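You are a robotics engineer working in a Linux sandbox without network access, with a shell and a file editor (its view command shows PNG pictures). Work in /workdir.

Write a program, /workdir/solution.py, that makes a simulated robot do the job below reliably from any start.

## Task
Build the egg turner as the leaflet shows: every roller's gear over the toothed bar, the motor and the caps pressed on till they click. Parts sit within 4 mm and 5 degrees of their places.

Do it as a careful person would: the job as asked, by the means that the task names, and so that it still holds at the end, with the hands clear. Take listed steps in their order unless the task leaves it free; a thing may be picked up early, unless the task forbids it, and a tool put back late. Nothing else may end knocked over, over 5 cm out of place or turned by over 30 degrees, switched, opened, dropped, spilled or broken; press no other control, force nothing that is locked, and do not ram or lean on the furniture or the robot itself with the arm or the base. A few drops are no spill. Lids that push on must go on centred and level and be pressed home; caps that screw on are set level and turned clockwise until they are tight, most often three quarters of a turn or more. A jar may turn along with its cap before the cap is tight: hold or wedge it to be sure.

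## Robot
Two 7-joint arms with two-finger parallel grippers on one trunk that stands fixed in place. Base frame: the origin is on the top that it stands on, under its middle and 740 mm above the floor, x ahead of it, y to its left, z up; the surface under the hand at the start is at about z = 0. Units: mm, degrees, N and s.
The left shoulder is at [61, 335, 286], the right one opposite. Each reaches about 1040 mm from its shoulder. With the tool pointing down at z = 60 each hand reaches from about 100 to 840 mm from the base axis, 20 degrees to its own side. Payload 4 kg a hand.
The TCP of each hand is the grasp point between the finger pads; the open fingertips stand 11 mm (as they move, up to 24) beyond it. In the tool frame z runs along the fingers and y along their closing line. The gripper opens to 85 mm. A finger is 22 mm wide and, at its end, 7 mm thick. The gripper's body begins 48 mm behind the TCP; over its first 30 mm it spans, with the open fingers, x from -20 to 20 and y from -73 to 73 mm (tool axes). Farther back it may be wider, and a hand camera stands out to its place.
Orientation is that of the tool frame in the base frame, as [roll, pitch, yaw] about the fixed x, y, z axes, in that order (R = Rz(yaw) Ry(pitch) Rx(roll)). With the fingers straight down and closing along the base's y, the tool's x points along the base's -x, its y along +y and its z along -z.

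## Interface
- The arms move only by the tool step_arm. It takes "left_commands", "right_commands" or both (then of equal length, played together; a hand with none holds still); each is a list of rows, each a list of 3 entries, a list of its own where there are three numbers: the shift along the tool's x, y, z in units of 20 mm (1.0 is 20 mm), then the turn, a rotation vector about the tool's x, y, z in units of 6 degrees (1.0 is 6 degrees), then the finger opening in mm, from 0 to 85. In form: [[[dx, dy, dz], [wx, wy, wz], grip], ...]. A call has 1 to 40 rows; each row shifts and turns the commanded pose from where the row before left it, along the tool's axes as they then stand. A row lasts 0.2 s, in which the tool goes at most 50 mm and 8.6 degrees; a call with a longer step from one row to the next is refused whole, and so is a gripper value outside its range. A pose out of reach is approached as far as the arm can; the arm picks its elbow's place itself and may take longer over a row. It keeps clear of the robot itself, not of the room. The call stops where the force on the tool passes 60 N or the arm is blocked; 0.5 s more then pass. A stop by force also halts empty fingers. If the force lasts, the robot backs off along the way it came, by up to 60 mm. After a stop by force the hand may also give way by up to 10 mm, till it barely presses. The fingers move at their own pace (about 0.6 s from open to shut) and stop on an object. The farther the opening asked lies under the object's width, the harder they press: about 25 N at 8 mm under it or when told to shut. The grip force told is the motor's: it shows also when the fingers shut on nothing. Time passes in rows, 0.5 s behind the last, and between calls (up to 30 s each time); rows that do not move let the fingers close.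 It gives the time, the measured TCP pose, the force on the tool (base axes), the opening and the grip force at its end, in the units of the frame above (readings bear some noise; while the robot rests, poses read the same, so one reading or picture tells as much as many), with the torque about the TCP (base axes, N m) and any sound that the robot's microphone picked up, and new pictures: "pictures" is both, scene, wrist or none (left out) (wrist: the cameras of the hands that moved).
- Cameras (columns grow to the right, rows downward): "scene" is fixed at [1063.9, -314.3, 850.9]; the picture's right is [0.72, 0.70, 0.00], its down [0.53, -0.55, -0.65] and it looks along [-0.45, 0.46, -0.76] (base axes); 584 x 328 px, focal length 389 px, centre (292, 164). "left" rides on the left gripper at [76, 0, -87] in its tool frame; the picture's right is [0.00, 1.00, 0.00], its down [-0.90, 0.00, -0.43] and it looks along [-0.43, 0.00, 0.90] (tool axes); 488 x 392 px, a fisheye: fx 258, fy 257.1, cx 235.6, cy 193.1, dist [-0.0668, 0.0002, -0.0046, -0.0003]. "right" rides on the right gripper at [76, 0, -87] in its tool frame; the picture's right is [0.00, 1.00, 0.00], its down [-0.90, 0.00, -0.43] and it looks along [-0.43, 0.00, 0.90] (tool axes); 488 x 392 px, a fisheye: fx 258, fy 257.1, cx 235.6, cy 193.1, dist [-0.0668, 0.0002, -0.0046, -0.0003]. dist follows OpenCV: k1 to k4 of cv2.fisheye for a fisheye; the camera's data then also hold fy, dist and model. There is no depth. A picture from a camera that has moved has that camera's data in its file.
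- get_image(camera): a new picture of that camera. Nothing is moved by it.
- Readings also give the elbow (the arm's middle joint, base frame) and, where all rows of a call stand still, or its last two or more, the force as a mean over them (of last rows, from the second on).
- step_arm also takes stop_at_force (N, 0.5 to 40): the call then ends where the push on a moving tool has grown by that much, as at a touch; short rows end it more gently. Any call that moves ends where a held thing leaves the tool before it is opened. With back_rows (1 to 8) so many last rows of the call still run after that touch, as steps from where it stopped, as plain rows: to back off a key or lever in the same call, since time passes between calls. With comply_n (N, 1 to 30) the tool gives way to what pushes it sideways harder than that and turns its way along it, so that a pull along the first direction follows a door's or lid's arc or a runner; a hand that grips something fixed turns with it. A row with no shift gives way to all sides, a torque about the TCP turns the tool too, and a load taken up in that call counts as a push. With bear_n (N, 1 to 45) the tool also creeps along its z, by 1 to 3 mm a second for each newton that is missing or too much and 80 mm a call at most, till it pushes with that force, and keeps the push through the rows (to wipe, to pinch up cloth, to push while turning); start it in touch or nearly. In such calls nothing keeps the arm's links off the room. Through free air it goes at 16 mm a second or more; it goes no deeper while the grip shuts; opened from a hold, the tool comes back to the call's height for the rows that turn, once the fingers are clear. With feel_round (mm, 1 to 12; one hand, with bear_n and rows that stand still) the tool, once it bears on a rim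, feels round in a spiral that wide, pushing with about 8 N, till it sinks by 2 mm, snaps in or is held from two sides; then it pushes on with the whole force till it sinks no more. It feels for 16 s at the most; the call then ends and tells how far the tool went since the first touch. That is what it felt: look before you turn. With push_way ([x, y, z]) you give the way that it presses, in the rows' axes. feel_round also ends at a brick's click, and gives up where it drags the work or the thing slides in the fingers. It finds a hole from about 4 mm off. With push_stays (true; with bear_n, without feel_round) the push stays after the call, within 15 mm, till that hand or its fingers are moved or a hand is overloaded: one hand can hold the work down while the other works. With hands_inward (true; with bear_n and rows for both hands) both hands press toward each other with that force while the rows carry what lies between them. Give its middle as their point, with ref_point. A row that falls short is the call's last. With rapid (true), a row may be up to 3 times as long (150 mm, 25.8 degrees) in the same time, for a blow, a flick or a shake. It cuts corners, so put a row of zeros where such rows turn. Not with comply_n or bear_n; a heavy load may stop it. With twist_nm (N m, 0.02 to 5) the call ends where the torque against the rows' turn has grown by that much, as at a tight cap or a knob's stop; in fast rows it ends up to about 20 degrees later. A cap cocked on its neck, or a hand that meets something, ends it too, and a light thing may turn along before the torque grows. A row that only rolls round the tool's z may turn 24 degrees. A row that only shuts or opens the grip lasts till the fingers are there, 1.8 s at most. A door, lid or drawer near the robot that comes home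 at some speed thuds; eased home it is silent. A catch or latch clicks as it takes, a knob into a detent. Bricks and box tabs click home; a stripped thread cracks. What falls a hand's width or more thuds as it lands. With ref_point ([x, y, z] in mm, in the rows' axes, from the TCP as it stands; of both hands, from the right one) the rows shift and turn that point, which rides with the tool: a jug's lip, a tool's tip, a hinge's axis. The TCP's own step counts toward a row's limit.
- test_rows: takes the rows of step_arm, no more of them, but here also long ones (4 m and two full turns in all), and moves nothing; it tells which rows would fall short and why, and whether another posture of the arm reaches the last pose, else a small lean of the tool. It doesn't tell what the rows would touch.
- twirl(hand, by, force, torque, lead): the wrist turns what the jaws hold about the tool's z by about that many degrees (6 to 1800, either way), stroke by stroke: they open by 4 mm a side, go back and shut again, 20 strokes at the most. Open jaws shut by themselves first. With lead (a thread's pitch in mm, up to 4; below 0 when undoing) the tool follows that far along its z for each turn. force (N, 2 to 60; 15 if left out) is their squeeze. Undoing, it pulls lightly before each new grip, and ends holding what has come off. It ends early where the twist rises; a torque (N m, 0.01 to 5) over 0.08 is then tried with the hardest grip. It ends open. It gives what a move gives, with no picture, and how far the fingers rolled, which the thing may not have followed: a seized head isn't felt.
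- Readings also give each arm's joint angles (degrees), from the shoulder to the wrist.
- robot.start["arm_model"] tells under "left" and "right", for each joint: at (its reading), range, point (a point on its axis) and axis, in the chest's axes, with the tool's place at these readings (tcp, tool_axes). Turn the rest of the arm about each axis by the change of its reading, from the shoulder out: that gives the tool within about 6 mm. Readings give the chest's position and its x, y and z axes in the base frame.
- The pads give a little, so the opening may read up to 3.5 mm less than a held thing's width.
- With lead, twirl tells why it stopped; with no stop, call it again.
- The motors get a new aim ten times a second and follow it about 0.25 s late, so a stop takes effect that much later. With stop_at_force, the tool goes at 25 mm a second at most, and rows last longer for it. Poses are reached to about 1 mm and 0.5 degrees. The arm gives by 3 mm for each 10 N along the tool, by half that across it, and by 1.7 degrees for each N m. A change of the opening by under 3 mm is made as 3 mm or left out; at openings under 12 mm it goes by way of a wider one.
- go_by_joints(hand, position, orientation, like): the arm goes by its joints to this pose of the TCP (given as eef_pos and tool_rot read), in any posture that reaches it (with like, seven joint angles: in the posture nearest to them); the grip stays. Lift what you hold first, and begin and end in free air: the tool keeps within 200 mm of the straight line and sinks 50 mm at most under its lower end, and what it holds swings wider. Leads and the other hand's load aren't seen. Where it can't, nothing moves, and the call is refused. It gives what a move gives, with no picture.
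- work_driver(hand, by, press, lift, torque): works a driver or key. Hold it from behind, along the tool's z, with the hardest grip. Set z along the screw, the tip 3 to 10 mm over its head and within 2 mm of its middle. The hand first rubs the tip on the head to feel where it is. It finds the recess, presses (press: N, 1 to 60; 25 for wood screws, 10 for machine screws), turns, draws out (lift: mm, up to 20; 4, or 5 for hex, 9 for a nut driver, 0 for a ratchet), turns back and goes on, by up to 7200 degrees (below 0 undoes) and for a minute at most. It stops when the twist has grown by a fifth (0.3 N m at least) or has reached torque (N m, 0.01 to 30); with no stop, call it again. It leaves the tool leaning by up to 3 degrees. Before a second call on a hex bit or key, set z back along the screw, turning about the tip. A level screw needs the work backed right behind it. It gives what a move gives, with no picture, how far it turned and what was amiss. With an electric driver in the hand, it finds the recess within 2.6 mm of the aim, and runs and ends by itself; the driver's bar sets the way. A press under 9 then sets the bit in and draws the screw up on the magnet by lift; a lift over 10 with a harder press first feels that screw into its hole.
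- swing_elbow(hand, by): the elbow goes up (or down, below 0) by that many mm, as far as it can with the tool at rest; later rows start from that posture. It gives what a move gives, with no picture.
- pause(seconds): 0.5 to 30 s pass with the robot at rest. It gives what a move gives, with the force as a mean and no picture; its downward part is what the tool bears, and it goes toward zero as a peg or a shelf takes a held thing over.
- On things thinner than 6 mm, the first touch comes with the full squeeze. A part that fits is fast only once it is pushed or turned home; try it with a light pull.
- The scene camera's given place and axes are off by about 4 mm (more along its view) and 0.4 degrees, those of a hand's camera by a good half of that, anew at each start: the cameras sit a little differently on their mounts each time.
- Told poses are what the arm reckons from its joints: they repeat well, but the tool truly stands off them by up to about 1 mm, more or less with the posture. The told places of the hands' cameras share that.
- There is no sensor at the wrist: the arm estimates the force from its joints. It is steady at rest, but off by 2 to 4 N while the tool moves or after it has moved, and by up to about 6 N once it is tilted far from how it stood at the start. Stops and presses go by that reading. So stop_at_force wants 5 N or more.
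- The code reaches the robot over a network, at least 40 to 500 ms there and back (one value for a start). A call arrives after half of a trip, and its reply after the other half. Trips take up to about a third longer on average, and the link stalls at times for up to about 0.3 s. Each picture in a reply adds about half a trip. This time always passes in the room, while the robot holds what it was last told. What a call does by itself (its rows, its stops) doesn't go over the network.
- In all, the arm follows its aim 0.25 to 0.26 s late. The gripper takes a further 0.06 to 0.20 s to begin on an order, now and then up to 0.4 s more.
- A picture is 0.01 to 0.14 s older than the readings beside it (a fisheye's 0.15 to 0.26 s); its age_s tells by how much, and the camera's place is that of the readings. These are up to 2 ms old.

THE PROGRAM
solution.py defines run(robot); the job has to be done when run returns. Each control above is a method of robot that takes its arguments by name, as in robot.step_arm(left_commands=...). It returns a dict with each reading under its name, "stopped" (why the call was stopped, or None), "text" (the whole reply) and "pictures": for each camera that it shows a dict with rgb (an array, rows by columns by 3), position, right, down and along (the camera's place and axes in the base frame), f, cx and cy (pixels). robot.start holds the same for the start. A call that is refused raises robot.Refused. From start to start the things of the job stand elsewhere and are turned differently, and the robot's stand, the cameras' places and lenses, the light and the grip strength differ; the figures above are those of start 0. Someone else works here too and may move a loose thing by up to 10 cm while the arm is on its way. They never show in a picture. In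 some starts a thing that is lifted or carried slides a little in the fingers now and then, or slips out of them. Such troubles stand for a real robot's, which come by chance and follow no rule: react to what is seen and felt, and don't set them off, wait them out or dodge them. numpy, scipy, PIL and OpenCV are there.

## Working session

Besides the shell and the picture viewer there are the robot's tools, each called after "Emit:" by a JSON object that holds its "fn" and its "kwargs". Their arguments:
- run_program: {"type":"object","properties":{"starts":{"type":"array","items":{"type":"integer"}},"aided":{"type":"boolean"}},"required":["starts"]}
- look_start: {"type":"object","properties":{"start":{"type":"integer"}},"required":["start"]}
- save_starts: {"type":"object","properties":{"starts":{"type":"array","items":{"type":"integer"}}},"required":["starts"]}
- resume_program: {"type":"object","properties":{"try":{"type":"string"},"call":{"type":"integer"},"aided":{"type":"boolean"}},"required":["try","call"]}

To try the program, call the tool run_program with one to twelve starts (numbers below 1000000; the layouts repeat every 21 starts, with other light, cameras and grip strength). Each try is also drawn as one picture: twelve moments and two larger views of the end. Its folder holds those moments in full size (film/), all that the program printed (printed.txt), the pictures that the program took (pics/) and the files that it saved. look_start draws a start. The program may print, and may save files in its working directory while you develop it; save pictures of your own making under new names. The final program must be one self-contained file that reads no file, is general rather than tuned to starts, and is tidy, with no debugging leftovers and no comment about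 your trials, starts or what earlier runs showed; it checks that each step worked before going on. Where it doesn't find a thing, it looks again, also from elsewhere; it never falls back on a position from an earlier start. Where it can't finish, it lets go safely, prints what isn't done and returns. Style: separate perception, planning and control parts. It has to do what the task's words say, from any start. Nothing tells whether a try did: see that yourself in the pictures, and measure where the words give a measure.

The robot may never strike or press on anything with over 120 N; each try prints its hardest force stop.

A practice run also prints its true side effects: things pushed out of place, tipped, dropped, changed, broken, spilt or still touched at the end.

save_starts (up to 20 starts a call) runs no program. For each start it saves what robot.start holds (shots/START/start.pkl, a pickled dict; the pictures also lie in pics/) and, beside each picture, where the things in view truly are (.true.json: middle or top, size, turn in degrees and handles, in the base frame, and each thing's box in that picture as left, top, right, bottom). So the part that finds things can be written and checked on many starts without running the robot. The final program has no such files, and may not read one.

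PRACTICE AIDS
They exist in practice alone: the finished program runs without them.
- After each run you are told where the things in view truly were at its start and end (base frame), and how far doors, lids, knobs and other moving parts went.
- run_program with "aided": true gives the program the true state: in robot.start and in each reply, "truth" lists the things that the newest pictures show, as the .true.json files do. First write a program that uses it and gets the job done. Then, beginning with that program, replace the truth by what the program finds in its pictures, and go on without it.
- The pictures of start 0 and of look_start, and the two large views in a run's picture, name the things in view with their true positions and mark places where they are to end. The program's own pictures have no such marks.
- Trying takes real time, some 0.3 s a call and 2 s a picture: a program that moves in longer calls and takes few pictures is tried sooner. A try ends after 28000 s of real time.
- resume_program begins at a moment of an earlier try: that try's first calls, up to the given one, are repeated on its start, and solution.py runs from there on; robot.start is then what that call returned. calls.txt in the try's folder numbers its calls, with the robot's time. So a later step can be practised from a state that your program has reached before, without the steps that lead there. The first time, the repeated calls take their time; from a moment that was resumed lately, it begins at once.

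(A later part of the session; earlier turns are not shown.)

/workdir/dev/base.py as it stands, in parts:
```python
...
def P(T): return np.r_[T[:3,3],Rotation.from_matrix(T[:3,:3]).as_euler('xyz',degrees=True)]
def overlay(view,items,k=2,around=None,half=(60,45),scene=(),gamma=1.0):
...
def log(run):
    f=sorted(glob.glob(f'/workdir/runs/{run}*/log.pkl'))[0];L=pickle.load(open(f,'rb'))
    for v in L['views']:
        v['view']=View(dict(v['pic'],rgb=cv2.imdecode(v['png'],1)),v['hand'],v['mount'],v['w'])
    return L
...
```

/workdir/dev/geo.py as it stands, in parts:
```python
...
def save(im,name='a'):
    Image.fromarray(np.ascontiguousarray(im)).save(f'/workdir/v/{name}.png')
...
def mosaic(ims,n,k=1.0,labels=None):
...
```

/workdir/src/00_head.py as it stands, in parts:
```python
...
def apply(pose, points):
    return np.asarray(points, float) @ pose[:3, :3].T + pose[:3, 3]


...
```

View /workdir/v/a.png

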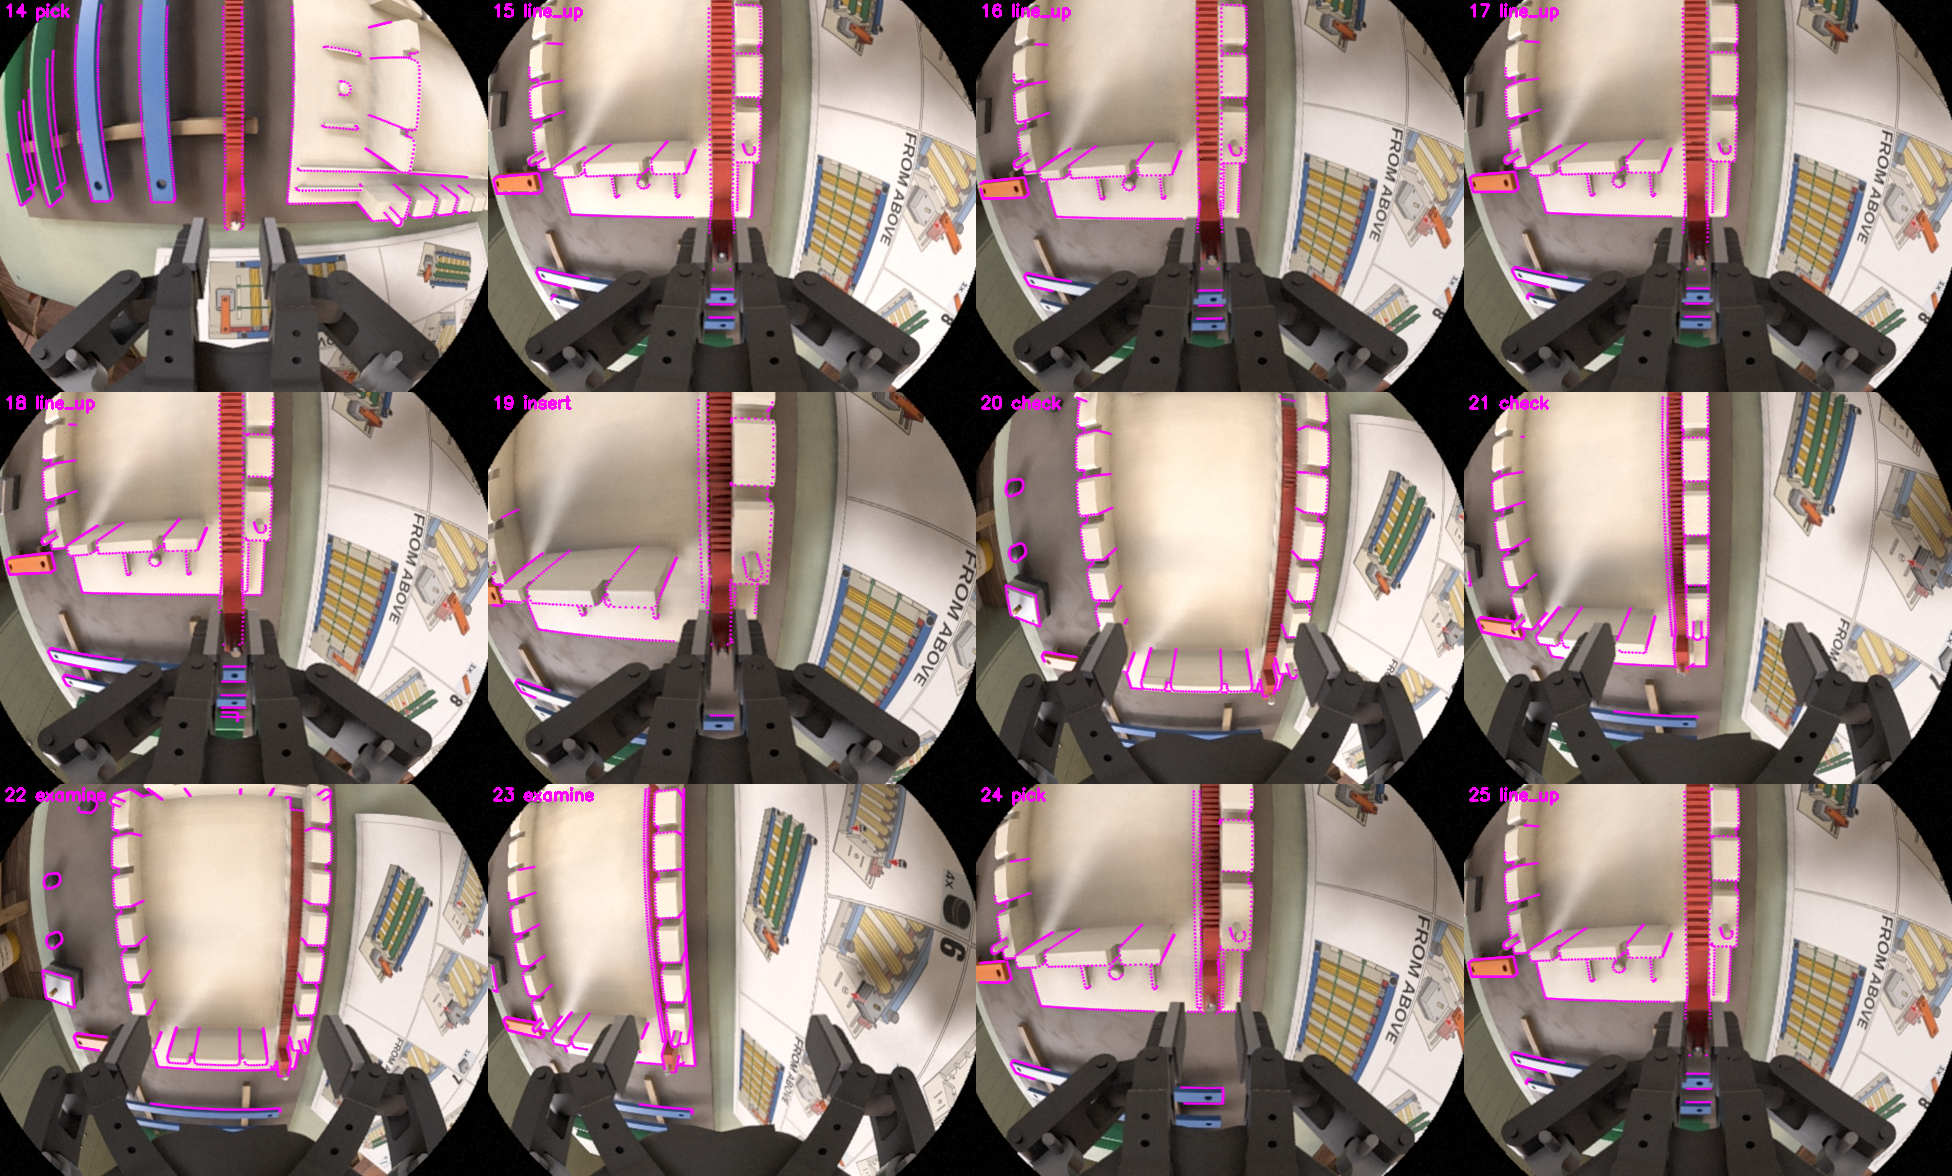

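```bash
cd /workdir/dev; cat > t.py <<'E'
from base import *
L=log('012_start4')
for i in (22,23,24,25,48,49,54):
    c=L['calls'][i];print(i+1,[l for l in c['text'].split('\n') if l.startswith(('left_wrist','left_force','left_tool_rot','left_eef','left_grasp'))])
for i in (14,15,16,18,19,20,24,25,26,27):
    v=L['views'][i];s=v['state']
    print(i,v['who'][0],'frame',P(s['frame'])[[0,1,2,5]],'held',P(v['hand']@s['hold']) if s['held'] else '')
    for t in v['truth'] or []:
        if 'bar' in t['name'] or 'frame' in t['name']: print('    ',{k:t[k] for k in t if k!='box'})
E
python t.py; cat ../runs/012_start4/calls.txt | sed -n 22,27p | cut -c1-300; ls ../runs/012_start4 ../runs/012_start4/film
```

```text
23 ['left_eef_pos: [463.8, 301.7, 115.8]', 'left_tool_rot: [-179.8, 0.0, -90.3]', 'left_force: [-0.6, 0.1, 0.6]', 'left_wrist_torque: [-0.19, -0.06, 0.05]', 'left_grasp_force: 34.8']
24 ['left_eef_pos: [464.7, 301.9, 65.8]', 'left_tool_rot: [-179.4, -0.5, -90.7]', 'left_force: [2.3, 0.6, 10.2]', 'left_wrist_torque: [-0.5, 0.11, 0.27]', 'left_grasp_force: 34.3']
25 ['left_eef_pos: [463.5, 301.4, 65.0]', 'left_tool_rot: [-179.4, 0.4, -90.6]', 'left_force: [2.6, -0.8, 19.1]', 'left_wrist_torque: [-0.27, 0.03, 0.24]', 'left_grasp_force: 35.2']
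26 ['left_eef_pos: [461.5, 302.0, 64.9]', 'left_tool_rot: [179.9, 0.6, -90.5]', 'left_force: [0.0, 1.0, 3.2]', 'left_wrist_torque: [-0.28, 0.08, 0.2]', 'left_grasp_force: 34.6']
49 ['left_eef_pos: [460.8, 302.1, 60.2]', 'left_tool_rot: [-180.0, -0.2, -90.0]', 'left_force: [0.2, 0.3, 0.7]', 'left_wrist_torque: [-0.17, 0.04, 0.01]', 'left_grasp_force: 34.8']
50 ['left_eef_pos: [461.0, 301.8, 57.0]', 'left_tool_rot: [-180.0, -0.2, -90.0]', 'left_force: [-0.6, 0.7, 1.3]', 'left_wrist_torque: [-0.24, 0.0, 0.02]', 'left_grasp_force: 34.7']
55 ['left_eef_pos: [460.7, 302.7, 52.4]', 'left_tool_rot: [179.9, -0.1, -90.0]', 'left_force: [0.2, -0.6, 2.5]', 'left_wrist_torque: [-0.14, 0.02, 0.04]', 'left_grasp_force: 34.9']
14 pick frame [529.43 150.44   8.81  89.95] held 
     {'name': 'toothed bar', 'centre': [580.0, 380.0, 41.0], 'size': [277.0, 11.0, 43.0], 'yaw': -180.0, 'tilt': 0, 'foot_top_z': [19.0, 62.0]}
15 line_up frame [529.43 150.44   8.81  89.95] held [463.27 175.38  77.67  -0.2    0.    89.7 ]
     {'name': 'toothed bar', 'centre': [464.0, 177.0, 84.0], 'size': [277.0, 11.0, 43.0], 'yaw': 90.0, 'tilt': 3, 'foot_top_z': [57.0, 112.0]}
16 line_up frame [528.06 149.54   9.11  89.16] held [461.44 175.17  76.92   0.69   0.32  88.81]
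     {'name': 'toothed bar', 'centre': [462.0, 176.0, 91.0], 'size': [277.0, 11.0, 43.0], 'yaw': 89.0, 'tilt': 3, 'foot_top_z': [67.0, 114.0]}
18 line_up frame [529.36 150.02   9.63  89.78] held [464.98 175.87  77.44   0.03  -0.03  90.06]
     {'name': 'toothed bar', 'centre': [465.0, 182.0, 93.0], 'size': [277.0, 11.0, 43.0], 'yaw': 90.0, 'tilt': 4, 'foot_top_z': [66.0, 120.0]}
19 insert frame [529.28 150.16   9.75  89.82] held [460.67 176.02  14.6   -0.08   0.1   89.75]
     {'name': 'toothed bar', 'centre': [460.0, 182.0, 35.0], 'size': [277.0, 11.0, 43.0], 'yaw': 90.0, 'tilt': 1, 'foot_top_z': [13.0, 56.0]}
20 check frame [529.28 150.16   9.75  89.82] held 
     {'name': 'toothed bar', 'centre': [461.0, 182.0, 35.0], 'size': [277.0, 11.0, 43.0], 'yaw': 90.0, 'tilt': 0, 'foot_top_z': [13.0, 56.0]}
24 pick frame [528.97 150.2    9.82  89.96] held 
     {'name': 'toothed bar', 'centre': [461.0, 182.0, 35.0], 'size': [277.0, 11.0, 43.0], 'yaw': 90.0, 'tilt': 0, 'foot_top_z': [13.0, 56.0]}
25 line_up frame [528.97 150.2    9.82  89.96] held [463.96 175.95  78.11  -0.1    0.1   90.  ]
     {'name': 'toothed bar', 'centre': [464.0, 174.0, 98.0], 'size': [277.0, 11.0, 43.0], 'yaw': 90.0, 'tilt': 0, 'foot_top_z': [76.0, 120.0]}
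26 line_up frame [528.8  150.38   9.92  89.95] held [462.91 175.82  77.85  -0.1    0.16  89.95]
     {'name': 'toothed bar', 'centre': [463.0, 174.0, 97.0], 'size': [277.0, 11.0, 43.0], 'yaw': 90.0, 'tilt': 0, 'foot_top_z': [75.0, 119.0]}
27 insert frame [528.74 150.23  10.02  89.96] held [460.52 176.24  15.63   0.09   0.16  89.97]
     {'name': 'toothed bar', 'centre': [461.0, 175.0, 35.0], 'size': [277.0, 11.0, 43.0], 'yaw': 90.0, 'tilt': 0, 'foot_top_z': [13.0, 57.0]}
22 111.2 s step_arm
23 115.9 s step_arm
24 117.9 s step_arm
25 119.0 s step_arm
26 120.1 s step_arm
27 121.5 s step_arm
../runs/012_start4:
calls.txt
film
film.png
log.pkl
pics
printed.txt
solution.py

../runs/012_start4/film:
00_0s.png
01_30s.png
02_65s.png
03_106s.png
04_139s.png
05_176s.png
06_221s.png
07_279s.png
08_350s.png
09_413s.png
10_510s.png
11_604s.png
```

```bash
cd /workdir/dev; cat > t.py <<'E'
from base import *
L=log('012_start4')
ims=[overlay(L['views'][i]['view'],[],k=4,gamma=0.7)[4*130:4*300,4*185:4*285] for i in (15,16,25)]
ims+=[overlay(L['views'][i]['view'],[],k=4,gamma=0.7,around=apply(L['views'][i]['state']['frame'],(155,68,30)),half=(50,85)) for i in (102,103)]
save(mosaic(ims,5))
print([ (i,v['who'][:2]) for i,v in enumerate(L['views']) if i>99])
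E
python t.py; python -c "
import cv2
a=cv2.imread('/workdir/runs/012_start4/film/05_176s.png');print(a.shape);cv2.imwrite('/workdir/v/b.png',cv2.resize(a,None,fx=2,fy=2,interpolation=cv2.INTER_CUBIC))"; cat ../start0/pics/000_scene.json
```

```text
[(100, ['line_up', 'lower']), (101, ['check', 'finish']), (102, ['check', 'build']), (103, ['check', 'build'])]
(400, 640, 3)
{"position": [1063.9, -314.3, 850.9], "right": [0.7161, 0.698, 0.0], "down": [0.5326, -0.5463, -0.6464], "along": [-0.4512, 0.4629, -0.763], "f": 389.0, "cx": 292.0, "cy": 164.0, "age_s": 0.053}
```

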